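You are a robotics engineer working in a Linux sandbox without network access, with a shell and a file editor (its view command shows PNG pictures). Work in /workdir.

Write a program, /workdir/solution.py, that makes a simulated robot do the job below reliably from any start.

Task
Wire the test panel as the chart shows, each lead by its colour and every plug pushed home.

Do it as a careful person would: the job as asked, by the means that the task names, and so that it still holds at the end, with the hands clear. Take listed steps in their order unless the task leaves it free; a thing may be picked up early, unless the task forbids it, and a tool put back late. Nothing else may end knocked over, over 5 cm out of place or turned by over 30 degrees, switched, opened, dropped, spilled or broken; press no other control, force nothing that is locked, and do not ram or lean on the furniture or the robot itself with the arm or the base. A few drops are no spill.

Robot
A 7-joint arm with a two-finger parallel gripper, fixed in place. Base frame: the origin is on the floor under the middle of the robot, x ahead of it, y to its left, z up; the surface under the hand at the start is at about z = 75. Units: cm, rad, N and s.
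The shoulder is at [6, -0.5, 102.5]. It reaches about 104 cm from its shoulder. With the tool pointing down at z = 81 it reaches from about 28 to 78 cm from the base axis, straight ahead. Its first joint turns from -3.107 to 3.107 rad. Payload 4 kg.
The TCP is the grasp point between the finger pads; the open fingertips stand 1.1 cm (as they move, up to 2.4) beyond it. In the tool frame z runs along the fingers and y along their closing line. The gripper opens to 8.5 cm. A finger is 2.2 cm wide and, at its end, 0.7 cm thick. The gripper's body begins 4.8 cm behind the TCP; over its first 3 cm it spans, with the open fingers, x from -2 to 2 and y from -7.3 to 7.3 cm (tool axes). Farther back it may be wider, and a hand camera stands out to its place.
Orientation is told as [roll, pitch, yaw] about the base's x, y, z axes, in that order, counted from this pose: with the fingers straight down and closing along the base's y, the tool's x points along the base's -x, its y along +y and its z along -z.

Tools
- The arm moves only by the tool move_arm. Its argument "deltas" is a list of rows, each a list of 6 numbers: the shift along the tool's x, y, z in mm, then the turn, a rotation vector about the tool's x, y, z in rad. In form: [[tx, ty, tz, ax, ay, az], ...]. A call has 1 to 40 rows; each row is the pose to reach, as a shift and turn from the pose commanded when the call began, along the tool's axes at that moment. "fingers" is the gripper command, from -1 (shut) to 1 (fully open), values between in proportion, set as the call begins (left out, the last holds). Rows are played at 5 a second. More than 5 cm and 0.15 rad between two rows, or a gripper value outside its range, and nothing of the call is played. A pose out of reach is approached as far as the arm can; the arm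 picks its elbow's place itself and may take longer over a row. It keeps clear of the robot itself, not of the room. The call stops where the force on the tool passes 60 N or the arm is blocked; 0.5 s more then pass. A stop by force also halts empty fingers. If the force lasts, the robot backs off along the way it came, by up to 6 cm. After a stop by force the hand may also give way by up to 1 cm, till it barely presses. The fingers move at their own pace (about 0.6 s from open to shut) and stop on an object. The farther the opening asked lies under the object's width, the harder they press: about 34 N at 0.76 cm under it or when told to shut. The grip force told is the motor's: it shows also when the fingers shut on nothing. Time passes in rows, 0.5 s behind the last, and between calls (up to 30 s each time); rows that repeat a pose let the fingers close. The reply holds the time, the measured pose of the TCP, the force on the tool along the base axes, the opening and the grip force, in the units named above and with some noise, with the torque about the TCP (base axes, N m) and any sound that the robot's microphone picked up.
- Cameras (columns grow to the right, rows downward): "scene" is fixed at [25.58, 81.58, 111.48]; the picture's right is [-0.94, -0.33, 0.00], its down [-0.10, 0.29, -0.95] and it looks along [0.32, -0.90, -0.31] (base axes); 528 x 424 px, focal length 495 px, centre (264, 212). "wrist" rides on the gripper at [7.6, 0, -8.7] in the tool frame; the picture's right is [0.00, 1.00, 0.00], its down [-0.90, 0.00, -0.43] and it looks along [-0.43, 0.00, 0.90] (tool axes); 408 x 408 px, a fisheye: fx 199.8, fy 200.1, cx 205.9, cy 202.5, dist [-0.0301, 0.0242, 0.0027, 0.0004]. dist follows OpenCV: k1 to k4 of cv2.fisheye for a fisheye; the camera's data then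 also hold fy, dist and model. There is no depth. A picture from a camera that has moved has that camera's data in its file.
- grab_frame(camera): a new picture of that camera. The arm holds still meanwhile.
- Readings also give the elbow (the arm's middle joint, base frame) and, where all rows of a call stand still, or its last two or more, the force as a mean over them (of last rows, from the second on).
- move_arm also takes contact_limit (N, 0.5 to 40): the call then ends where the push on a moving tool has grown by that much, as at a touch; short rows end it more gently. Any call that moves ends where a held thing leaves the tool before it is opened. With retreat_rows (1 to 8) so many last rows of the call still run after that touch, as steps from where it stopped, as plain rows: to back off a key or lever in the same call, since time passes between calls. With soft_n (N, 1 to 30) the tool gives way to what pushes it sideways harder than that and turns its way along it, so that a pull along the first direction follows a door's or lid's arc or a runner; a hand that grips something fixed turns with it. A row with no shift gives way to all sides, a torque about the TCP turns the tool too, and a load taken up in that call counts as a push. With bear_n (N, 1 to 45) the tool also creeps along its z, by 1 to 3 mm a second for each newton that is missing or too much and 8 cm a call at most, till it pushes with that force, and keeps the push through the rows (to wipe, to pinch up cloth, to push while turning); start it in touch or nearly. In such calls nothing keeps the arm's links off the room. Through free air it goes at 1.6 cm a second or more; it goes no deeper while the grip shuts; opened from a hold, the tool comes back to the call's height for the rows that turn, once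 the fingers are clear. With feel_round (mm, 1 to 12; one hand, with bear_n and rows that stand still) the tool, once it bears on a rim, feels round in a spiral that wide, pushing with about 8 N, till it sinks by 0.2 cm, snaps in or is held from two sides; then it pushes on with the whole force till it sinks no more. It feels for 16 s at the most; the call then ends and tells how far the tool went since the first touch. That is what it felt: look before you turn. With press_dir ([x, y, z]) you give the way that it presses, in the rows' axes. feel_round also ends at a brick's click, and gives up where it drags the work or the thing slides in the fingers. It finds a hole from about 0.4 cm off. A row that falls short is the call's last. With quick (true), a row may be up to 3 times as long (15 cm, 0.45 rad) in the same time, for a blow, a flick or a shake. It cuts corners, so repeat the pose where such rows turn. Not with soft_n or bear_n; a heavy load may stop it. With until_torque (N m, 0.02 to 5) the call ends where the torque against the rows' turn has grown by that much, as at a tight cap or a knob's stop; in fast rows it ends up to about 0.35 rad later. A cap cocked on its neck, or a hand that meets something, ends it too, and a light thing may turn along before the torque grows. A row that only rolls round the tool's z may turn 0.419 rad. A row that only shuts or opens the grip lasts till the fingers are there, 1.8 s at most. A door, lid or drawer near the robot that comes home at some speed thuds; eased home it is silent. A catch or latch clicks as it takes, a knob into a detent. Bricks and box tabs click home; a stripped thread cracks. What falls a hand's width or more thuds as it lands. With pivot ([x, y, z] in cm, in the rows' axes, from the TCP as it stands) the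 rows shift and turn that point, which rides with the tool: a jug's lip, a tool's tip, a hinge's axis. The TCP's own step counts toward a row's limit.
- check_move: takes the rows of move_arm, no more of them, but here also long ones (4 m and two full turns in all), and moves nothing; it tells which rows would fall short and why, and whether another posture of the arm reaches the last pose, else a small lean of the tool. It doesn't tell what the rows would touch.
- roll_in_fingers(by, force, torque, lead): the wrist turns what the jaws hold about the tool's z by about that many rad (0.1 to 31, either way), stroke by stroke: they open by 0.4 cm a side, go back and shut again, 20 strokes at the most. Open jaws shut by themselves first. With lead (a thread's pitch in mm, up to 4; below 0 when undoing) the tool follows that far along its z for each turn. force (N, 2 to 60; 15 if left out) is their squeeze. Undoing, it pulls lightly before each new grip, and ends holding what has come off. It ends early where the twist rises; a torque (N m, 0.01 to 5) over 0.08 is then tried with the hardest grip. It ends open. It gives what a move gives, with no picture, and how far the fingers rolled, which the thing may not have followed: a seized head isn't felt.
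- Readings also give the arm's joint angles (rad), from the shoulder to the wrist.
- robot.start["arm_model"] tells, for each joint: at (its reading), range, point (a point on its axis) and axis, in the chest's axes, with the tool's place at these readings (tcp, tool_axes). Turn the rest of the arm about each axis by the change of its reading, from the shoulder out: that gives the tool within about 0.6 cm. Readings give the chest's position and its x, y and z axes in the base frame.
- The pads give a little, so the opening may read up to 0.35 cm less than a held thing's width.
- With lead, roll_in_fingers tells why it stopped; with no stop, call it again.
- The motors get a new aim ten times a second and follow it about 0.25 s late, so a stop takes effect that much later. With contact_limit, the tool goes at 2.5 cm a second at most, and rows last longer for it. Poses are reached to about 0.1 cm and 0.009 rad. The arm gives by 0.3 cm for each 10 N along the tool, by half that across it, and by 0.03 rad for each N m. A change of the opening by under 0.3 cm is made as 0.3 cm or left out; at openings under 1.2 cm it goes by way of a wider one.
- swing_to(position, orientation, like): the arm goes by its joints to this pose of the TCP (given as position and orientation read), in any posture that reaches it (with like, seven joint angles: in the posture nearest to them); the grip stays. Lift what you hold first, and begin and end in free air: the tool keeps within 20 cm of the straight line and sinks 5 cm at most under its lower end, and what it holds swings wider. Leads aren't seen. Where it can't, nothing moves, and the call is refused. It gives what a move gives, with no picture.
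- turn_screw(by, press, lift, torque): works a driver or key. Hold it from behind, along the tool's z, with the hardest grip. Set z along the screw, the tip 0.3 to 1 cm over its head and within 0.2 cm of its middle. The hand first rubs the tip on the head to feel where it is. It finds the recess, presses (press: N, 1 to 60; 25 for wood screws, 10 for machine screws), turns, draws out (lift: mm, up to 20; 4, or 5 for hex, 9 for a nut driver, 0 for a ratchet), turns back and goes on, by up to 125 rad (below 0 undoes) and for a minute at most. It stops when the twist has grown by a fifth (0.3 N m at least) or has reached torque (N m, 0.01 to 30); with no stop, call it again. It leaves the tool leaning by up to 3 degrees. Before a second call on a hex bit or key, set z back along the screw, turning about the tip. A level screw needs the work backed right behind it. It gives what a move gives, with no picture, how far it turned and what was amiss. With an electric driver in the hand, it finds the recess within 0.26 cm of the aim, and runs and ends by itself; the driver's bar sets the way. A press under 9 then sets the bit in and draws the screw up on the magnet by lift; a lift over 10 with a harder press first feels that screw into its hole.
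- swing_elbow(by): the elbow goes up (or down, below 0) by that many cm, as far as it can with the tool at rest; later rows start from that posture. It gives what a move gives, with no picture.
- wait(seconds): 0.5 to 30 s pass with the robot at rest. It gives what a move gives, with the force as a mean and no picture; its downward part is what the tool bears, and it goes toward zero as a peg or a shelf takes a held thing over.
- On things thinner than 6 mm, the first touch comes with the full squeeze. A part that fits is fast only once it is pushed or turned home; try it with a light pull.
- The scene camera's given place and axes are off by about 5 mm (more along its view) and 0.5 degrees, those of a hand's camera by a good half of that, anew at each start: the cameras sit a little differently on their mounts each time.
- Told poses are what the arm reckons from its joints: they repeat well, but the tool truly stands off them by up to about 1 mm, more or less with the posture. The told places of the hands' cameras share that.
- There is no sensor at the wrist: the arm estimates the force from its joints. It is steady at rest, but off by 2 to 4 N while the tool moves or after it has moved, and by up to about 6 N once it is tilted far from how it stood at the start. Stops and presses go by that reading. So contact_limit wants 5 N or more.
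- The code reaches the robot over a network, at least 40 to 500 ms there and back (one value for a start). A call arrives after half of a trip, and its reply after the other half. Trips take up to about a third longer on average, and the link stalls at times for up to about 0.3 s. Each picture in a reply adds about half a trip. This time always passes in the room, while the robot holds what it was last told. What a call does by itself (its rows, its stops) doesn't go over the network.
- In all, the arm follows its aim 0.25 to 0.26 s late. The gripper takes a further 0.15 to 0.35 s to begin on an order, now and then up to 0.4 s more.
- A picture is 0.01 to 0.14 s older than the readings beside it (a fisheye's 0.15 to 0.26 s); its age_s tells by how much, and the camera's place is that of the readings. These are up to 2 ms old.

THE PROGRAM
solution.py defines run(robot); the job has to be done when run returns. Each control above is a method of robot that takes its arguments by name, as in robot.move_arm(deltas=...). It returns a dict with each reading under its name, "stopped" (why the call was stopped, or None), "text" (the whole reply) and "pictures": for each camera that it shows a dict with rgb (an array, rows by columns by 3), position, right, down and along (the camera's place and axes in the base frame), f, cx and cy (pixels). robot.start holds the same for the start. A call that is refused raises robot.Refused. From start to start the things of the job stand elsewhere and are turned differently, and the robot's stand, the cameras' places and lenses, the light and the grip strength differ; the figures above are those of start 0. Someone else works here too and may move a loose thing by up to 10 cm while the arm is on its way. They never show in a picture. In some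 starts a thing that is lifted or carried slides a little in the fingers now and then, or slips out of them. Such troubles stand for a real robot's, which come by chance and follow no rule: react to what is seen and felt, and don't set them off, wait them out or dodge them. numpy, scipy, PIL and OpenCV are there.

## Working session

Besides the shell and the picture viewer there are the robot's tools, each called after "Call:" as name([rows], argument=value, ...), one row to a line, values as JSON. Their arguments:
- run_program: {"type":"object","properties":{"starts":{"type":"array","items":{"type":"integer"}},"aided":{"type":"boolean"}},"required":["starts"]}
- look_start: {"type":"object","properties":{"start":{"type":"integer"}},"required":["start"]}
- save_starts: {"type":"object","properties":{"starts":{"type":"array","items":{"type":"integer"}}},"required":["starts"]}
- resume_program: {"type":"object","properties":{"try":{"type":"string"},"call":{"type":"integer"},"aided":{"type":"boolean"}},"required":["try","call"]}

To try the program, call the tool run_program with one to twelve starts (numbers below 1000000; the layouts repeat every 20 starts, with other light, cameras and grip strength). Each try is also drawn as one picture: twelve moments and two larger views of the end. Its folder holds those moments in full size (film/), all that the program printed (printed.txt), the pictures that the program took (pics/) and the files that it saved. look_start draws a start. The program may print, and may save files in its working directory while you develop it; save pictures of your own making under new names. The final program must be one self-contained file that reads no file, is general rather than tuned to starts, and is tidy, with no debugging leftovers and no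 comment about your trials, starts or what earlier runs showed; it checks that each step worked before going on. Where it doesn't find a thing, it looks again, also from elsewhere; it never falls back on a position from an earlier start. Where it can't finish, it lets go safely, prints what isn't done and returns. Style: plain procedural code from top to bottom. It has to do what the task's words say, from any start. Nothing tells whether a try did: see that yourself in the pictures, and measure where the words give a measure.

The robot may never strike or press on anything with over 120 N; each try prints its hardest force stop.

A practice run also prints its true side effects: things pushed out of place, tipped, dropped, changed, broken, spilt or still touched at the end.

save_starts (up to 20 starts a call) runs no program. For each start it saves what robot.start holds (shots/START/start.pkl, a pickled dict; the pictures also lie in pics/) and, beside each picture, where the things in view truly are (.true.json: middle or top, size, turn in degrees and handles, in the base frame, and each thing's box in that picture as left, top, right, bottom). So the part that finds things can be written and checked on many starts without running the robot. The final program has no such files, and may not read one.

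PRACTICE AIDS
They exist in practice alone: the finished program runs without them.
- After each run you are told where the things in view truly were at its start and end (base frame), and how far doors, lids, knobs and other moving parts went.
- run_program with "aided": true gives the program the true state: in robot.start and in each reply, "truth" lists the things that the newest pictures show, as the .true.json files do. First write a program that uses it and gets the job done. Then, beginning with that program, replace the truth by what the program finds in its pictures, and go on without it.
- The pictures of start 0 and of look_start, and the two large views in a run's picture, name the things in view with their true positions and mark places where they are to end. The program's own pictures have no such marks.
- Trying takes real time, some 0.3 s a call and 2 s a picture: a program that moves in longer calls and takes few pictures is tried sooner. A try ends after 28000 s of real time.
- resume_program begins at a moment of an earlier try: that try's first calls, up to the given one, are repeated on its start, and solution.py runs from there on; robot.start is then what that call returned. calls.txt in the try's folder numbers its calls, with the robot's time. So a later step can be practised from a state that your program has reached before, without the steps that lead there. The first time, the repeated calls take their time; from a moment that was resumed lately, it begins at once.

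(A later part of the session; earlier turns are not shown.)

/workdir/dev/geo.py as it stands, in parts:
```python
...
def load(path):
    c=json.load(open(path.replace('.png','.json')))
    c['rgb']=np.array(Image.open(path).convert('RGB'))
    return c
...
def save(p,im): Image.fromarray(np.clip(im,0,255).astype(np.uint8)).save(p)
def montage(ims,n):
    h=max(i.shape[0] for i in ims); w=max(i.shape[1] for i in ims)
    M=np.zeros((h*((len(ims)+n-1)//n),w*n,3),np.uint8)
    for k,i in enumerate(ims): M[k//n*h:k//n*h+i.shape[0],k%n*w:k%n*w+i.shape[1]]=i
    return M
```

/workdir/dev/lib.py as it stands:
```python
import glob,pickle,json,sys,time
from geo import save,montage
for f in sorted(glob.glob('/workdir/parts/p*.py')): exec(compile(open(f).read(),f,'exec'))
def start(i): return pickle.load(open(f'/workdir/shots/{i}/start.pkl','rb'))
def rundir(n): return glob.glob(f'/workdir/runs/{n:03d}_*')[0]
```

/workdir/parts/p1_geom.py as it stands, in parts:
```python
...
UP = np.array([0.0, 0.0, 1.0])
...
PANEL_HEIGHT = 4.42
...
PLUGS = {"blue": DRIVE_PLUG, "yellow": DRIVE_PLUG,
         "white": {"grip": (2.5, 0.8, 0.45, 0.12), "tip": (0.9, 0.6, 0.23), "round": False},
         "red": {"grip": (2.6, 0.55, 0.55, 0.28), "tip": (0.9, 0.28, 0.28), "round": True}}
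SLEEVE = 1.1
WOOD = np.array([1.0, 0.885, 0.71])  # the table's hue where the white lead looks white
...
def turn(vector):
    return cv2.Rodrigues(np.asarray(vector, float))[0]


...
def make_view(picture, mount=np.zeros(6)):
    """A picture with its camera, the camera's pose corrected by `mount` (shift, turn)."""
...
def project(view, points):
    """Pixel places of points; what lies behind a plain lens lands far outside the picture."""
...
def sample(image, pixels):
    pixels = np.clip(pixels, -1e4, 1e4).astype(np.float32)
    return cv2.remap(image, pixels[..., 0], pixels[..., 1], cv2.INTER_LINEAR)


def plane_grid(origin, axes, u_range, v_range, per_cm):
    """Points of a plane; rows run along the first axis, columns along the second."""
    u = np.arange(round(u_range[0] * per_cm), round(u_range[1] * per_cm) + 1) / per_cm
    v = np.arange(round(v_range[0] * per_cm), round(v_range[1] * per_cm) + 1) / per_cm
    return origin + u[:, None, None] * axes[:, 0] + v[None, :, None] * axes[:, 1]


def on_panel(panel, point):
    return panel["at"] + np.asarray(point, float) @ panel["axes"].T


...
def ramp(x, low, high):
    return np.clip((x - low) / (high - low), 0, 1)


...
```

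View /workdir/pics/a.png

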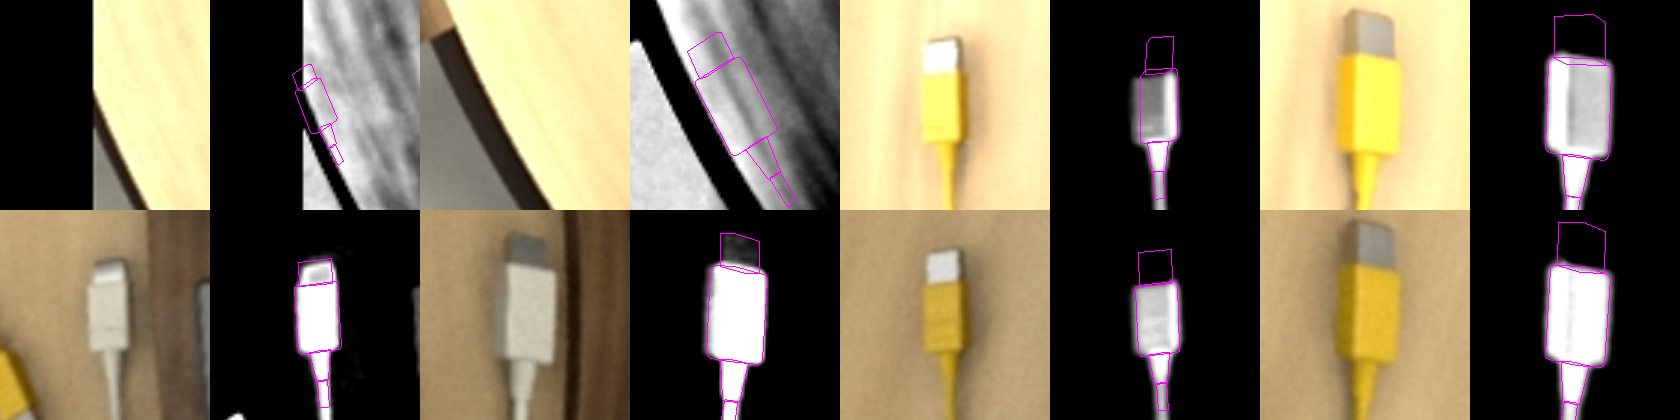

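```bash
cd /workdir; cat > parts/p3_plugs.py <<'EOF'


# ---------------------------------------------------------------- finding the leads

def colour_gains(views, panel):
    """Gains that undo the hand camera's colour cast, from the bare table in front of the panel."""
    grid = plane_grid(on_panel(panel, [0, 0, -PANEL_HEIGHT]), panel["axes"], (-30, -9), (-30, 30), 1)
    wood = np.concatenate([sample(view["rgb"], project(view, grid)).reshape(-1, 3) for view in views])
    wood = wood[(wood[:, 0] < 245) & (wood[:, 0] > 90) & (wood[:, 2] < 0.85 * wood[:, 0])]
    return WOOD / np.median(wood / wood[:, :1], 0)


def colour_map(view, colour, gains):
    """For each pixel, the share of it (0 to 1) that has that lead's colour, or that is "wood"."""
    if colour in view:
        return view[colour]
    rgb = cv2.GaussianBlur(view["rgb"], (0, 0), 0.6)
    r, g, b = np.moveaxis(rgb * gains.astype(np.float32), 2, 0) + 3
    r0, g0, b0 = np.moveaxis(cv2.medianBlur(rgb.astype(np.uint8), 41) * gains.astype(np.float32), 2, 0) + 3
    top = np.maximum(np.maximum(r, g), b) + 10
    if colour == "blue":
        share = ramp((b - r) / top, -0.1, 0.45) * ramp((b - g) / top, 0.0, 0.1)
        share *= ramp(cv2.dilate((b - np.maximum(r, g)) / top, np.ones((5, 5))), 0.17, 0.25)
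    elif colour == "red":
        share = ramp(np.minimum(r - 2 * g + b, r - g) / top, 0.06, 0.45)
    elif colour == "yellow":
        ground = np.where(r0 > 240, np.clip((np.minimum(r0, g0) - b0) / r0, 0.0, 0.17), 0.17)
        share = ramp((np.minimum(r, g) - b) / top - ground, 0.04, np.where(r0 > 240, 0.22, 0.33))
        share *= ramp(g / r, 0.62, 0.72)
    elif colour == "white":
        ground = np.where(r0 > 240, np.clip(b0 / r0, 0.72, 0.95), 0.72)
        share = ramp(b / r - ground, 0.03, 0.16) * ramp(b / r, 1.45, 1.3)
        share *= np.maximum(ramp(b / b0, 0.95, 1.25), ramp(rgb[..., 2], 235, 250)) * ramp(g, 60, 100)
    else:
        share = ramp(b / r, 0.45, 0.55) * np.maximum(ramp(b / r, 0.92, 0.84), r > 240) * ramp(g / r, 0.65, 0.75)
    view[colour] = share.astype(np.float32)
    return view[colour]


def spot_plugs(view, colour, gains, panel):
    """Plugs of that colour that lie in front of the panel or on it, the likeliest first: (score, pose)."""
    per_cm, (length, half_width, half_thick, _) = 4, PLUGS[colour]["grip"]
    origin = on_panel(panel, [0, 0, 2 * half_thick - PANEL_HEIGHT])
    grid = plane_grid(origin, panel["axes"], (-46, 12), (-62, 62), per_cm)
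    pixels = project(view, grid)
    share = sample(colour_map(view, colour, gains), pixels)
    u, v = np.mgrid[-20:21, -20:21] / per_cm

    def mean_in(along, across, low, high, inner, outer):
        patch = ((along > low) & (along < high) & (abs(across) >= inner) & (abs(across) < outer)).astype(np.float32)
        return cv2.filter2D(share, -1, patch / patch.sum())

    angles, scores = np.radians(np.arange(0, 360, 15)), []
    for angle in angles:
        frame = u * np.cos(angle) + v * np.sin(angle), v * np.cos(angle) - u * np.sin(angle)
        grip = np.minimum(mean_in(*frame, -length / 2, 0, 0, half_width), mean_in(*frame, 0, length / 2, 0, half_width))
        flanks = mean_in(*frame, -1.5, 1.5, half_width + 0.5, half_width + 1.1)
        cable = mean_in(*frame, -4.6, -2.6, 0, 0.8)
        beside = mean_in(*frame, -4.6, -2.6, 1.1, 1.7)
        ahead = mean_in(*frame, 2.8, 4.4, 0, 0.8)
        scores.append((grip - 1.5 * flanks) * (0.5 + 0.5 * np.clip((cable - beside - ahead) / 0.13, -0.8, 1)))
    best, which = np.max(scores, 0), np.argmax(scores, 0)
    best *= ramp(cv2.blur(sample(colour_map(view, "wood", gains), pixels), (29, 29)), -0.3, 0.6)
    found = []
    for i, j in np.argwhere((best == cv2.dilate(best, np.ones((13, 13)))) & (best > 0.2)):
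        axes = panel["axes"] @ turn(angles[which[i, j]] * UP)
        found.append((float(best[i, j]), (grid[i, j] - half_thick * UP + axes[:, 0] * length / 2, axes)))
    return sorted(found, key=lambda item: -item[0])


def plug_model(colour):
    """A plug as convex parts, from its cable to its tip: (corner points, flat faces with their normals)."""
    def block(low, high, wide, thick, edge):
        centre, half = np.array([(low + high) / 2, 0, 0]), np.array([(high - low) / 2, wide, thick])
        signs = np.array([(a, b, c) for a in (-1, 1) for b in (-1, 1) for c in (-1, 1)])
        ball = [*np.eye(3), *(1 - np.eye(3)) / np.sqrt(2)]
        points = centre + np.concatenate([signs * (half - edge + edge * b) for b in ball])
        faces = [(centre + signs[signs[:, k] == side] * (half - 0.3 * edge), side * np.eye(3)[k])
                 for k in range(3) for side in (-1, 1)]
        return points, faces

    def tube(x0, r0, x1, r1):
        ring = np.array([(0, np.cos(a), np.sin(a)) for a in np.arange(12) * np.pi / 6])
        return np.concatenate([ring * r0 + [x0, 0, 0], ring * r1 + [x1, 0, 0]]), []

    (length, wide, thick, edge), tip = PLUGS[colour]["grip"], PLUGS[colour]["tip"]
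    back = -length - SLEEVE
    return [tube(back - 2.0, 0.18, back, 0.18), tube(back, 0.24, -length, 0.4), block(-length, 0, wide, thick, edge),
            tube(0, tip[1], tip[0], tip[1]) if PLUGS[colour]["round"] else block(0, *tip, 0.05)]


def outside(view, points, pixels):
    """How far, in pixels, each pixel lies outside the outline of a convex part (below 0 inside)."""
    hull = cv2.convexHull(project(view, points).astype(np.float32))[:, 0].astype(float)
    edges = np.roll(hull, -1, 0) - hull
    size = np.hypot(*edges.T)
    normals = edges[:, ::-1] * [1, -1] / np.maximum(size, 1e-9)[:, None]
    return (normals @ pixels.T - (normals * hull).sum(1)[:, None] - 99.0 * (size < 1e-3)[:, None]).max(0)


def place_points(pose, points):
    return pose[0] + np.asarray(points, float) @ pose[1].T


def soft_step(gap, blur):
    return 1 / (1 + np.exp(np.clip(1.7 * gap / blur, -30, 30)))


def nudged(pose, change):
    """The plug's pose shifted along its own axes and turned about its middle."""
    axes = pose[1] @ turn(change[3:])
    return place_points(pose, change[:3] + [-1.3, 0, 0]) + 1.3 * axes[:, 0], axes


def pixels_near(view, parts, pose, margin, stride=1):
    box = project(view, place_points(pose, np.concatenate([points for points, _ in parts[1:]])))
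    low = np.clip(box.min(0) - margin, 0, view["rgb"].shape[1::-1]).astype(int)
    high = np.clip(box.max(0) + margin + 1, 0, view["rgb"].shape[1::-1]).astype(int)
    pixels = np.mgrid[low[0]:high[0]:stride, low[1]:high[1]:stride].reshape(2, -1).T
    gaps = np.array([outside(view, place_points(pose, points), pixels) for points, _ in parts])
    near = gaps[1:].min(0) < margin
    return pixels[near], gaps[:, near]


def descend(errors, x, rounds):
    """Damped Gauss-Newton steps on a vector of errors."""
    now, damping = errors(x), 0.02
    for _ in range(rounds):
        slopes = np.array([(errors(x + 0.01 * step) - now) / 0.01 for step in np.eye(len(x))])
        normal = slopes @ slopes.T
        for _ in range(4):
            step = -np.linalg.solve(normal + damping * np.diag(np.diag(normal) + 1e-9), slopes @ now)
            trial = errors(x + step)
            if trial @ trial < now @ now:
                break
            damping = 6 * damping + 0.05
        else:
            break
        gain, x, now, damping = 1 - (trial @ trial) / (now @ now), x + step, trial, damping / 5
        if gain < 2e-3:
            break
    return x, now @ now


def fit_outline(views, colour, gains, pose, slack, blurs=(4.0, 2.0)):
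    """Moves a plug's model onto its colour in the pictures; `slack` is how far it may give along and
    about its axes. Returns the pose and how well the worst picture matches (1 at best)."""
    parts, slack, match = plug_model(colour), np.asarray(slack, float), 0.0

    def drawn(view, trial, pixels, blur):
        return soft_step(np.min([outside(view, place_points(trial, p), pixels) for p, _ in parts[:3]], 0), blur)

    def errors(x):
        return np.concatenate([drawn(view, nudged(pose, x * slack), pixels, blur) - seen
                               for view, pixels, seen in patches] + [0.5 * x])

    for blur in blurs:
        patches = []
        for view in views:
            pixels, gaps = pixels_near(view, parts, pose, 3.5 * blur, 2)
            if colour == "white" and blur < 3:
                pixels = pixels[gaps[3] > 1.5]
            if len(pixels) < 30:
                return pose, 0.0
            share = cv2.GaussianBlur(colour_map(view, colour, gains), (0, 0), np.sqrt(blur ** 2 - 1))
            patches.append((view, pixels, share[pixels[:, 1], pixels[:, 0]]))
        pose = nudged(pose, slack * descend(errors, np.zeros(6), 8)[0])
        pairs = [(drawn(view, pose, pixels, blur), seen) for view, pixels, seen in patches]
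        match = min(1 - ((a - b) ** 2).sum() / max((a ** 2).sum(), 1) for a, b in pairs)
    return pose, float(match)


def face_layers(view, parts, pose, pixels):
    """Each pixel's share in each flat face or round part of the plug."""
    eye = (view["at"] - pose[0]) @ pose[1]
    layers, free = [], np.ones(len(pixels))
    for points, faces in sorted(parts, key=lambda part: max(part[0][:, 0].min() - eye[0], eye[0] - part[0][:, 0].max())):
        cover = free * soft_step(outside(view, place_points(pose, points), pixels), 0.9)
        free = free - cover
        gaps = [outside(view, place_points(pose, corners), pixels) for corners, normal in faces
                if (eye - corners[0]) @ normal > 0.2] or [np.zeros(len(pixels))]
        shares = np.exp((np.min(gaps, 0) - gaps) * 0.8)
        layers += list(cover * shares / shares.sum(0))
    return np.array(layers), free


def fit_faces(views, colour, pose, slack, veil=()):
    """Refines a plug's pose by painting its faces, each in the colour that suits best, over the ground
    around it. `veil` lists convex things that hide a part. Returns the pose and the remaining error."""
    parts, slack, cost = plug_model(colour), np.asarray(slack, float), 0.0

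    def errors(x):
        trial, misses = nudged(pose, x * slack), [4.0 * x]
        for view, pixels, seen, ground, weight in patches:
            layers, free = face_layers(view, parts, trial, pixels)
            wanted, weighted = seen - free[:, None] * ground, layers * weight
            paint = np.linalg.solve(weighted @ layers.T + 1e-3 * np.eye(len(layers)), weighted @ wanted)
            miss = np.sqrt(weight)[:, None] * (wanted - layers.T @ paint) / 8
            misses.append((miss / (1 + (miss ** 2).sum(1, keepdims=True) / 9) ** 0.25).ravel())
        return np.concatenate(misses)

    for _ in range(2):
        patches = []
        for view in views:
            pixels, gaps = pixels_near(view, parts, pose, 6)
            shown = np.all([np.ones(len(pixels), bool)] + [outside(view, points, pixels) > 0.5 for points in veil], 0)
            rim = np.zeros(view["rgb"].shape[:2], np.float32)
            rim[pixels[:, 1], pixels[:, 0]] = shown * np.exp(-gaps.min(0).clip(0) / 1.5) * (gaps.min(0) > 2.2)
            ground = cv2.GaussianBlur(view["rgb"] * rim[..., None], (0, 0), 2.5)
            ground /= cv2.GaussianBlur(rim, (0, 0), 2.5)[..., None] + 1e-9
            keep = shown & (gaps[1:].min(0) < 3.5)
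            if keep.sum() < 60:
                return pose, np.inf
            at = pixels[keep, 1], pixels[keep, 0]
            weight = np.where(gaps[3, keep] < np.minimum(gaps[2, keep], 2.5), 0.25, 1.0)
            patches.append((view, pixels[keep], view["rgb"][at], ground[at], weight))
        x, cost = descend(errors, np.zeros(6), 6)
        pose, cost = nudged(pose, x * slack), cost / sum(patch[4].sum() for patch in patches)
    return pose, float(cost)
EOF
cat > dev/t3.py <<'EOF'
from lib import *
def overlay(v,colour,pose,g,h=45,k=4):
    c=project(v,place_points(pose,[-1.3,0,0])); x0,y0=(c-h).astype(int)
    M=np.float32([[k,0,-x0*k+(k-1)/2],[0,k,-y0*k+(k-1)/2]])
    a=cv2.warpAffine(v['rgb'],M,(2*h*k,2*h*k),flags=cv2.INTER_CUBIC).clip(0,255).astype(np.uint8)
    b=cv2.warpAffine(np.dstack([colour_map(v,colour,g)*255]*3),M,(2*h*k,2*h*k)).clip(0,255).astype(np.uint8)
    eye=(v['at']-pose[0])@pose[1]; a2=a.copy()
    for pts,faces in plug_model(colour):
        for part in [f for f,n in faces if (eye-f[0])@n>0] or [pts]:
            u=(project(v,place_points(pose,part))-[x0,y0])*k+(k-1)/2
            cv2.polylines(a2,[np.round(cv2.convexHull(u.astype(np.float32))).astype(int)],True,(255,0,255))
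    return a2,b
def centre(colour,q):
    L=PLUGS[colour]; return place_points(q,[(L['tip'][0]-L['grip'][0]-SLEEVE)/2,0,0])
def eul(q): return np.degrees(Rotation.from_matrix(q[1]).as_euler('xyz')).round(1)
if __name__=='__main__':
  ims=[]
  for s in (9,10,3,1):
    sh=pickle.load(open(f'runs/008_start{s}/shots.pkl','rb')); P=sh[-1]['panel']
    V=[make_view(c,sh[-1]['mount']) for c in sh]; g=colour_gains(V[:8],P)
    T={(t['name'],tuple(t['centre'])):t for c in sh for t in c['truth'] if 'plug' in t['name']}
    print('start',s,g.round(3))
    for colour in PLUGS:
        out=[]
        for i in (6,7):
            for sc,p in spot_plugs(V[i],colour,g,P)[:3]:
                c=place_points(p,[-1.25,0,0]); t=min((t for t in T.values() if colour in t['name']),key=lambda t:np.linalg.norm(c-t['centre']))
                out.append(f"{i}:{sc:.2f}/{np.linalg.norm(c-t['centre']):.1f}")
        print('  ',colour,*out)
    for colour,ii in (('white',(8,9)),('yellow',(10,11))):
        c0=np.mean([V[i]['at'] for i in ii],0); vs=[V[i] for i in ii]
        cands=[p for i in (6,7) for sc,p in spot_plugs(V[i],colour,g,P)[:2]]
        p=min(cands,key=lambda p:np.linalg.norm(p[0]-c0)); t0=time.time()
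        p,m=fit_outline(vs,colour,g,p,[1,1,1,.01,.5,.5])
        for roll in (0,1.57):
            q,cost=fit_faces(vs,colour,(p[0],p[1]@turn([roll,0,0])),[.5,.5,.5,.7,.3,.3])
            c=centre(colour,q); t=min((t for t in T.values() if colour in t['name']),key=lambda t:np.linalg.norm(c-t['centre']))
            print('     fit',colour,round(m,2),round(cost,2),((c-t['centre'])@p[1]).round(2),eul(q),t['yaw'],t['tilt'],round(time.time()-t0,1))
            if roll==0 and s in (9,1):
                for i in ii: ims+=overlay(V[i],colour,q,g,35,3)
  save('pics/a.png',montage(ims,8))
EOF
python3 dev/t3.py
```

```text
start 9 [1.    1.064 1.211]
   blue 6:0.80/0.8 6:0.57/0.2 7:0.89/0.6 7:0.65/0.2
   yellow 6:0.94/0.7 6:0.87/0.6 6:0.43/6.6 7:0.97/0.9 7:0.89/0.3 7:0.45/5.7
   white 6:0.98/42.1 6:0.95/0.4 6:0.95/0.8 7:0.95/0.2 7:0.81/20.6 7:0.75/0.1
   red 6:0.82/0.7 6:0.81/0.7 6:0.20/10.8 7:0.80/0.4
     fit white 0.71 3.39 [-5.2  19.76  4.72] [ -6.8 -10.1 -89.4] -16.0 90 0.4
     fit white 0.71 3.84 [-5.22 19.74  4.57] [ 51.3  -6.  -89.1] -16.0 90 0.7
     fit yellow 0.95 2.95 [-0.02 -0.02 -0.12] [-2.2  1.8 96.1] 6.0 90 0.3
     fit yellow 0.95 5.12 [-0.03 -0.08 -0.25] [94.7  3.3 95.8] 6.0 90 0.4
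start 10 [1.    0.963 0.998]
   blue 6:0.68/0.4 7:0.93/0.4 7:0.88/0.6
   yellow 6:0.91/0.3 6:0.84/0.8 6:0.23/6.4 7:0.77/0.1 7:0.24/6.5 7:0.20/9.2
   white 6:0.99/0.3 6:0.88/54.4 6:0.86/51.0 7:0.94/0.3 7:0.93/0.1 7:0.71/16.4
   red 6:0.82/0.3 6:0.77/0.4 6:0.22/12.3 7:0.77/0.2 7:0.72/1.0
     fit white 0.97 2.77 [-0.01  0.12 -0.05] [-0.8  2.9 82.9] -6.0 90 0.2
     fit white 0.97 3.54 [-0.02  0.18  0.14] [92.4 -1.  83.8] -6.0 90 0.3
     fit yellow 0.94 2.84 [-0.14  0.16 -0.18] [-3.7  2.1 88.2] -2.0 90 0.2
     fit yellow 0.94 4.24 [-0.12  0.1  -0.25] [95.6  1.8 88.1] -2.0 90 0.4
start 3 [1.    1.022 1.109]
   blue 6:0.85/0.3 7:0.90/0.5 7:0.88/0.3
   yellow 6:0.92/0.6 6:0.92/0.5 6:0.25/12.4 7:0.89/0.2 7:0.30/7.6 7:0.28/12.4
   white 6:1.00/54.0 6:0.92/50.4 6:0.89/0.1 7:0.93/0.1 7:0.92/0.2 7:0.77/16.5
   red 6:0.90/0.5 6:0.86/0.4 6:0.34/6.7 7:0.84/0.2 7:0.22/14.1
     fit white 0.92 3.3 [ 0.02  0.04 -0.08] [ 0.2  3.8 -0.2] -90.0 90 0.2
     fit white 0.92 4.95 [-0.    0.08  0.28] [79.5 -4.   0.1] -90.0 90 0.4
     fit yellow 0.98 3.11 [-0.16 -0.   -0.15] [ 0.   2.5 17.3] -73.0 90 0.3
     fit yellow 0.98 5.89 [-0.2  -0.03 -0.3 ] [94.2  6.6 16.6] -73.0 90 0.7
start 1 [1.    1.046 1.174]
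   blue 6:0.82/0.3 6:0.65/0.1 7:0.81/0.5 7:0.54/0.3
   yellow 6:0.91/0.5 6:0.87/0.6 7:0.88/0.4 7:0.22/5.8
   white 6:0.97/45.4 6:0.97/0.3 6:0.96/36.3 7:0.98/0.4 7:0.95/0.2 7:0.66/6.2
   red 6:0.84/0.5 6:0.75/0.3 6:0.20/11.4 7:0.79/0.1 7:0.55/1.1 7:0.22/3.2
     fit white 0.97 2.41 [ 0.05 -0.05 -0.12] [-3.7  3.4 85.7] -3.0 90 0.6
     fit white 0.97 3.02 [0.04 0.   0.19] [84.2 -3.2 86.4] -3.0 90 1.0
     fit yellow 0.98 2.14 [-0.18 -0.09 -0.14] [ -2.4   2.1 109.8] 20.0 90 0.6
     fit yellow 0.98 4.38 [-0.18 -0.08 -0.28] [ 83.4   0.2 114. ] 20.0 90 1.1
```

View /workdir/pics/a.png

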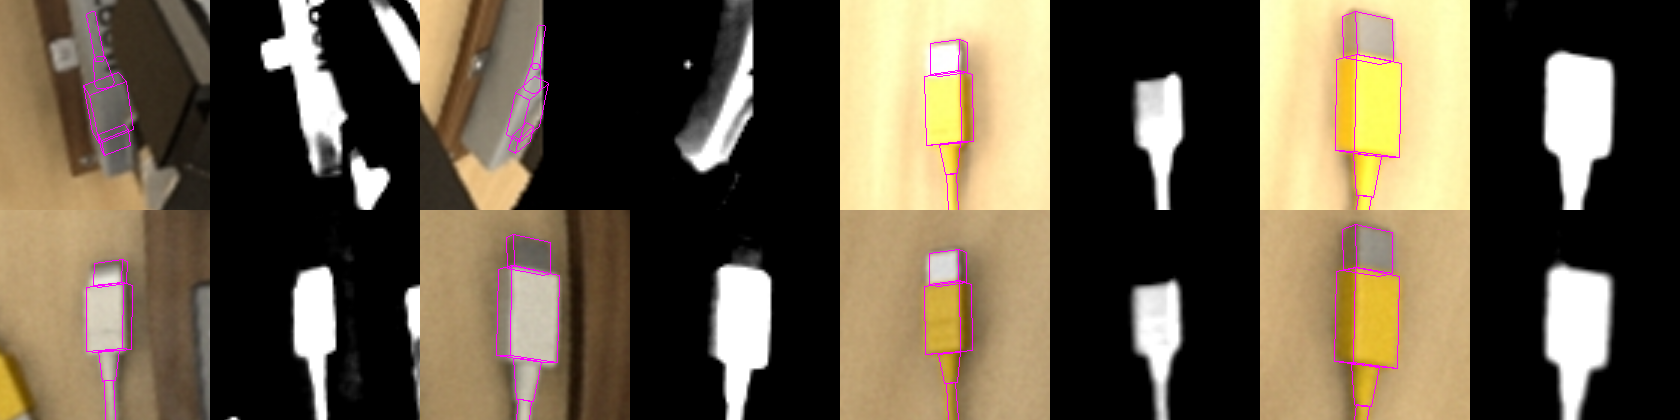

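```bash
cd /workdir; ls -la . parts dev runs; cat parts/p1_geom.py parts/p2_panel.py
```

```text
.:
total 52
drwxr-xr-x  8 agent agent  4096 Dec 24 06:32 .
drwxr-xr-x 22 root  root   4096 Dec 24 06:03 ..
drwxr-xr-x  2 agent agent  4096 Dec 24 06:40 dev
drwxr-xr-x  2 agent agent  4096 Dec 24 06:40 parts
drwxr-xr-x  2 agent agent  4096 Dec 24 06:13 pics
drwxr-xr-x 12 agent agent  4096 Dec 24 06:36 runs
drwxr-xr-x 22 agent agent  4096 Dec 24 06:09 shots
-rw-r--r--  1 agent agent 18192 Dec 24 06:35 solution.py
drwxr-xr-x  3 agent agent  4096 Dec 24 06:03 start0

dev:
total 56
drwxr-xr-x 2 agent agent 4096 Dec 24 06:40 .
drwxr-xr-x 8 agent agent 4096 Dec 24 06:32 ..
-rw-r--r-- 1 agent agent  422 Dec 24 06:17 ba0.pkl
-rw-r--r-- 1 agent agent 2671 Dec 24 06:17 ba0.py
-rw-r--r-- 1 agent agent 3146 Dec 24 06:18 base.py
-rw-r--r-- 1 agent agent 1064 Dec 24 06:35 dbg.py
-rw-r--r-- 1 agent agent 2404 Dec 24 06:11 geo.py
-rw-r--r-- 1 agent agent  293 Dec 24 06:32 lib.py
-rw-r--r-- 1 agent agent 2832 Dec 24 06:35 main1.py
-rw-r--r-- 1 agent agent 1690 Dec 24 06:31 pan.py
-rw-r--r-- 1 agent agent  497 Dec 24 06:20 show.py
-rw-r--r-- 1 agent agent  507 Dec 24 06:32 t1.py
-rw-r--r-- 1 agent agent  686 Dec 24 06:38 t2.py
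-rw-r--r-- 1 agent agent 2522 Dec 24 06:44 t3.py

parts:
total 44
drwxr-xr-x 2 agent agent  4096 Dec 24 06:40 .
drwxr-xr-x 8 agent agent  4096 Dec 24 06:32 ..
-rw-r--r-- 1 agent agent  5294 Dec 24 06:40 p1_geom.py
-rw-r--r-- 1 agent agent  5796 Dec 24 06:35 p2_panel.py
-rw-r--r-- 1 agent agent 11637 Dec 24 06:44 p3_plugs.py
-rw-r--r-- 1 agent agent  4267 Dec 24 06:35 p5_motion.py

runs:
total 48
drwxr-xr-x 12 agent agent 4096 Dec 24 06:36 .
drwxr-xr-x  8 agent agent 4096 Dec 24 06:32 ..
drwxr-xr-x  3 agent agent 4096 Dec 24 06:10 002_start1
drwxr-xr-x  4 agent agent 4096 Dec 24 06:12 003_start0
drwxr-xr-x  4 agent agent 4096 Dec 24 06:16 004_start0
drwxr-xr-x  4 agent agent 4096 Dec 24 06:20 005_start0
drwxr-xr-x  4 agent agent 4096 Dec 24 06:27 006_start0
drwxr-xr-x  4 agent agent 4096 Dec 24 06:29 007_start0
drwxr-xr-x  4 agent agent 4096 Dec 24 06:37 008_start1
drwxr-xr-x  4 agent agent 4096 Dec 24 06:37 008_start10
drwxr-xr-x  4 agent agent 4096 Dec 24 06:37 008_start3
drwxr-xr-x  4 agent agent 4096 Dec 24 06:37 008_start9
"""Wires the drive test panel with its four leads.

Lengths are in cm. A pose is a point and a 3 x 3 matrix whose columns are its axes.
Panel axes: u from its front edge to its back, v to the left along it, w up. Their origin
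lies on the controller's top, amid its four sockets.
Plug axes: x the way it points, y across its broad side, z across its flat side. Their
origin is the middle of the grip's front face, which ends up on the socket.
"""
import cv2
import numpy as np
from scipy import ndimage
from scipy.optimize import least_squares
from scipy.spatial.transform import Rotation

UP = np.array([0.0, 0.0, 1.0])
TOOL_DOWN = np.diag([-1.0, 1.0, -1.0])
NOMINAL_TABLE = 75.0

# The panel. Blocks are (u from, u to, v from, v to, w of the top).
PANEL_HEIGHT = 4.42
BLOCKS = {
    "board": (-7.4, 11.6, -25.0, 25.0, -3.65),
    "controller": (-4.7, 5.05, -6.85, 6.85, 0.0),
    "fins": (-3.3, 3.1, -1.6, 1.6, 0.7),
    "shoulder": (-5.95, 0.2, 10.5, 22.3, -0.8),
    "elbow": (-5.95, 0.2, -22.3, -10.5, -0.8),
    "shoulder motor": (-4.9, -0.5, 17.2, 21.6, 3.3),
    "elbow motor": (-4.9, -0.5, -21.6, -17.2, 3.3),
    "computer": (3.6, 9.65, 11.4, 21.4, -0.6),
    "supply": (3.75, 9.65, -21.7, -11.0, 0.15),
}
SOCKETS = {
    "M1": (-2.0, 4.5, 0.0), "M2": (-2.0, -4.5, 0.0),
    "USB": (2.0, 4.5, 0.0), "POWER": (2.0, -4.5, 0.0),
    "SHOULDER": (-2.0, 12.85, -0.8), "ELBOW": (-2.0, -12.85, -0.8),
    "COMPUTER": (7.45, 13.9, -0.6), "12 V POWER": (7.45, -13.3, 0.15),
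}
HOLES = {"M1": (0.95, 1.35), "M2": (0.95, 1.35), "SHOULDER": (0.95, 1.35), "ELBOW": (0.95, 1.35),
         "USB": (0.6, 1.35), "COMPUTER": (0.6, 1.35), "POWER": (0.7,), "12 V POWER": (0.7,)}

# The plugs: the grip's length, half width, half thickness and edge radius; the metal tip's
# length, half width and half thickness. A tapering sleeve joins the grip to the cable.
DRIVE_PLUG = {"grip": (2.6, 0.75, 0.6, 0.12), "tip": (1.2, 0.6, 0.4), "round": False}
PLUGS = {"blue": DRIVE_PLUG, "yellow": DRIVE_PLUG,
         "white": {"grip": (2.5, 0.8, 0.45, 0.12), "tip": (0.9, 0.6, 0.23), "round": False},
         "red": {"grip": (2.6, 0.55, 0.55, 0.28), "tip": (0.9, 0.28, 0.28), "round": True}}
SLEEVE = 1.1
WOOD = np.array([1.0, 0.885, 0.71])  # the table's hue where the white lead looks white


# ---------------------------------------------------------------- geometry and cameras

def turn(vector):
    return cv2.Rodrigues(np.asarray(vector, float))[0]


def turn_between(a, b):
    """Rotation vector, in base axes, that takes the axes a to the axes b."""
    return Rotation.from_matrix(b @ a.T).as_rotvec()


def unit(v):
    return v / np.linalg.norm(v)


def wrap(angle):
    return (angle + np.pi) % (2 * np.pi) - np.pi


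def make_view(picture, mount=np.zeros(6)):
    """A picture with its camera, the camera's pose corrected by `mount` (shift, turn)."""
    left, _, right = np.linalg.svd(np.array([picture["right"], picture["down"], picture["along"]], float).T)
    axes = left @ right
    return {"rgb": np.asarray(picture["rgb"], np.float32), "raw": picture,
            "at": np.array(picture["position"], float) + axes @ mount[:3], "axes": axes @ turn(mount[3:]),
            "f": np.array([picture["f"], picture.get("fy", picture["f"])]),
            "centre": np.array([picture["cx"], picture["cy"]]) - 0.5, "dist": picture.get("dist"),
            "fisheye": picture.get("model") == "fisheye"}


def project(view, points):
    """Pixel places of points; what lies behind a plain lens lands far outside the picture."""
    q = (np.asarray(points, float) - view["at"]) @ view["axes"]
    if not view["fisheye"]:
        return view["centre"] + view["f"] * q[..., :2] / np.maximum(q[..., 2:], 1e-3)
    radius = np.hypot(q[..., 0], q[..., 1]) + 1e-9
    angle = np.arctan2(radius, q[..., 2])
    k, a2 = view["dist"], np.minimum(angle, 1.5) ** 2
    bent = angle * (1 + a2 * (k[0] + a2 * (k[1] + a2 * (k[2] + a2 * k[3]))))
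    return view["centre"] + view["f"] * q[..., :2] * (bent / radius)[..., None]


def sample(image, pixels):
    pixels = np.clip(pixels, -1e4, 1e4).astype(np.float32)
    return cv2.remap(image, pixels[..., 0], pixels[..., 1], cv2.INTER_LINEAR)


def plane_grid(origin, axes, u_range, v_range, per_cm):
    """Points of a plane; rows run along the first axis, columns along the second."""
    u = np.arange(round(u_range[0] * per_cm), round(u_range[1] * per_cm) + 1) / per_cm
    v = np.arange(round(v_range[0] * per_cm), round(v_range[1] * per_cm) + 1) / per_cm
    return origin + u[:, None, None] * axes[:, 0] + v[None, :, None] * axes[:, 1]


def on_panel(panel, point):
    return panel["at"] + np.asarray(point, float) @ panel["axes"].T


def in_panel(panel, point):
    return (np.asarray(point, float) - panel["at"]) @ panel["axes"]


def ramp(x, low, high):
    return np.clip((x - low) / (high - low), 0, 1)


def to_plane(view, pixel, height):
    """The point at that height which the fisheye shows at that pixel."""
    flat = (np.asarray(pixel, float) - view["centre"]) / view["f"]
    angle = bent = np.linalg.norm(flat) + 1e-9
    for _ in range(8):
        angle = bent / np.polyval([*view["dist"][::-1], 1], angle ** 2)
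    ray = view["axes"] @ [*(flat * np.sin(angle) / bent), np.cos(angle)]
    return view["at"] + ray * (height - view["at"][2]) / ray[2]


# ---------------------------------------------------------------- finding the panel

def rough_panel(view):
    """The panel's pose to a few cm, from the colours of its boxes; also how well they fit."""
    grid = plane_grid(np.array([0, 0, NOMINAL_TABLE + PANEL_HEIGHT - 0.3]), np.eye(3), (-120, 120), (-120, 120), 1)
    rgb = cv2.GaussianBlur(view["rgb"], (0, 0), 1.0)
    r, g, b = np.moveaxis(rgb, 2, 0) + 4
    level = np.percentile(g, 70)
    plain = ramp(b / r, 0.72, 0.88) * ramp(g / r, 1.45, 1.25)
    kinds = np.dstack([ramp(g / r, 1.2, 1.7) * ramp(b / g, 1.35, 1.15),
                       ramp(g / level, 0.65, 0.35) * ramp(b / r, 0.55, 0.75) * (rgb.sum(2) > 6),
                       plain * ramp(g / level, 0.3, 0.5),
                       ramp(b / r, 0.85, 0.72) * ramp(g / level, 0.3, 0.5)]).astype(np.float32)
    kinds = cv2.blur(sample(kinds, project(view, grid)), (3, 3))
    patches = [(0, (5, 8), (13, 20)), (1, (5, 8), (-20, -13)), (1, (-3, 4), (-5, 5)),
               (2, (-4.5, -1), (11.5, 16)), (2, (-4.5, -1), (-16, -11.5)), (3, (-20, -14), (-20, 20))]
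    best = (0.0, None)
    for yaw in np.radians(np.arange(0, 360, 3)):
        axes, score = turn(yaw * UP), 1.0
        for kind, u_range, v_range in patches:
            steps = [np.round(axes @ [u, v, 0]).astype(int) for u in np.linspace(*u_range, 3)
                     for v in np.linspace(*v_range, 4)]
            score = score * np.mean([kinds[30 + i:-30 + i, 30 + j:-30 + j, kind]
                                     for i, j, _ in steps], 0)
        if score.max() > best[0]:
            i, j = np.unravel_index(score.argmax(), score.shape)
            best = (score.max(), {"at": grid[30 + i, 30 + j] + 0.3 * UP, "axes": axes})
    return best[1], best[0] ** (1 / len(patches))


def socket_pattern(name, per_cm, blur):
    """How a socket looks from above: a pale plate with a dark hole, on its box."""
    fine = 5
    half_u, half_v = round(1.1 * per_cm) + 0.5, round(1.5 * per_cm) + 0.5
    u = (np.arange(round(2 * half_u * fine))[:, None] + 0.5) / fine / per_cm - half_u / per_cm
    v = (np.arange(round(2 * half_v * fine))[None, :] + 0.5) / fine / per_cm - half_v / per_cm
    hole = HOLES[name]
    inside = np.hypot(u, v) < hole[0] / 2 if len(hole) == 1 else (abs(u) < hole[0] / 2) & (abs(v) < hole[1] / 2)
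    box = 0.7 if name in ("SHOULDER", "ELBOW") else 0.2
    image = np.where(inside, 0.0, np.where((abs(u) < 0.85) & (abs(v) < 1.2), 1.0, box)).astype(np.float32)
    image = cv2.resize(image, None, fx=1 / fine, fy=1 / fine, interpolation=cv2.INTER_AREA)
    return cv2.GaussianBlur(image, (0, 0), blur * per_cm, borderType=cv2.BORDER_REPLICATE)


def socket_match(view, panel, name, reach, per_cm):
    """Likeness to the socket's pattern of each place within `reach` of where it should be."""
    place = on_panel(panel, SOCKETS[name])
    pattern = socket_pattern(name, per_cm, np.linalg.norm(place - view["at"]) / view["f"][0])
    half_u, half_v = (np.array(pattern.shape) // 2 + round(reach * per_cm)) / per_cm
    grid = plane_grid(place, panel["axes"], (-half_u, half_u), (-half_v, half_v), per_cm)
    return cv2.matchTemplate(sample(view["rgb"].mean(2), project(view, grid)), pattern, cv2.TM_CCOEFF_NORMED)


def lock_on_panel(view, panel):
    """Shifts and turns a rough pose until all sockets fit the picture; also how well they do."""
    best = (-1.0, None)
    for yaw in np.radians(np.arange(-14, 14.1, 1.0)):
        trial = {"at": panel["at"], "axes": turn(yaw * UP) @ panel["axes"]}
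        score = np.mean([cv2.dilate(socket_match(view, trial, name, 8, 6), np.ones((3, 3))) for name in SOCKETS], 0)
        if score.max() > best[0]:
            shift = np.array(np.unravel_index(score.argmax(), score.shape)) / 6 - 8
            best = (score.max(), {"at": on_panel(trial, [*shift, 0]), "axes": trial["axes"]})
    return best[1], best[0]


def sight_sockets(view, panel, reach):
    """Pixel places of the sockets that the picture shows plainly."""
    seen = {}
    for name, spot in SOCKETS.items():
        place = on_panel(panel, spot)
        ray = unit(place - view["at"])
        if ray @ view["axes"][:, 2] < np.cos(0.9) or ray[2] > -0.45:
            continue
        score = socket_match(view, panel, name, reach, 20)
        i, j = np.unravel_index(score.argmax(), score.shape)
        if score[i, j] < 0.75 or min(i, j) == 0 or max(i, j) == len(score) - 1:
            continue
        shift = [k + 0.5 * (a - c) / (a - 2 * b + c - 1e-9) - len(score) // 2
                 for k, (a, b, c) in ((i, score[i - 1:i + 2, j]), (j, score[i, j - 1:j + 2]))]
        seen[name] = project(view, place + panel["axes"][:, :2] @ shift / 20)
    return seen


def adjust(pictures, panel):
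    """Fits the panel's pose and the hand camera's mount to the sockets in several pictures.

    Returns both, the number of sightings used and their median error in pixels.
    """
    def pose_of(x):
        return {"at": panel["at"] + x[:3], "axes": turn(x[3] * UP) @ panel["axes"]}

    def errors(x):
        views = [make_view(picture, x[4:]) for picture in pictures]
        misses = [project(view, on_panel(pose_of(x), [SOCKETS[name] for name in seen])) - list(seen.values())
                  for view, seen in zip(views, sightings) if seen]
        return np.concatenate([*(m.ravel() for m in misses), 0.3 * x[4:7], 20 * x[7:], 0.1 * x[:4]])

    x = np.zeros(10)
    for reach in (1.3, 0.6, 0.4):
        sightings = [sight_sockets(make_view(picture, x[4:]), pose_of(x), reach) for picture in pictures]
        fit = least_squares(errors, x, loss="soft_l1", f_scale=0.4, x_scale=[1, 1, 1, 0.05] + [1] * 3 + [0.05] * 3)
        x = fit.x
    count = sum(map(len, sightings))
    return pose_of(x), x[4:], count, np.median(abs(fit.fun[:max(2 * count, 1)]))
```

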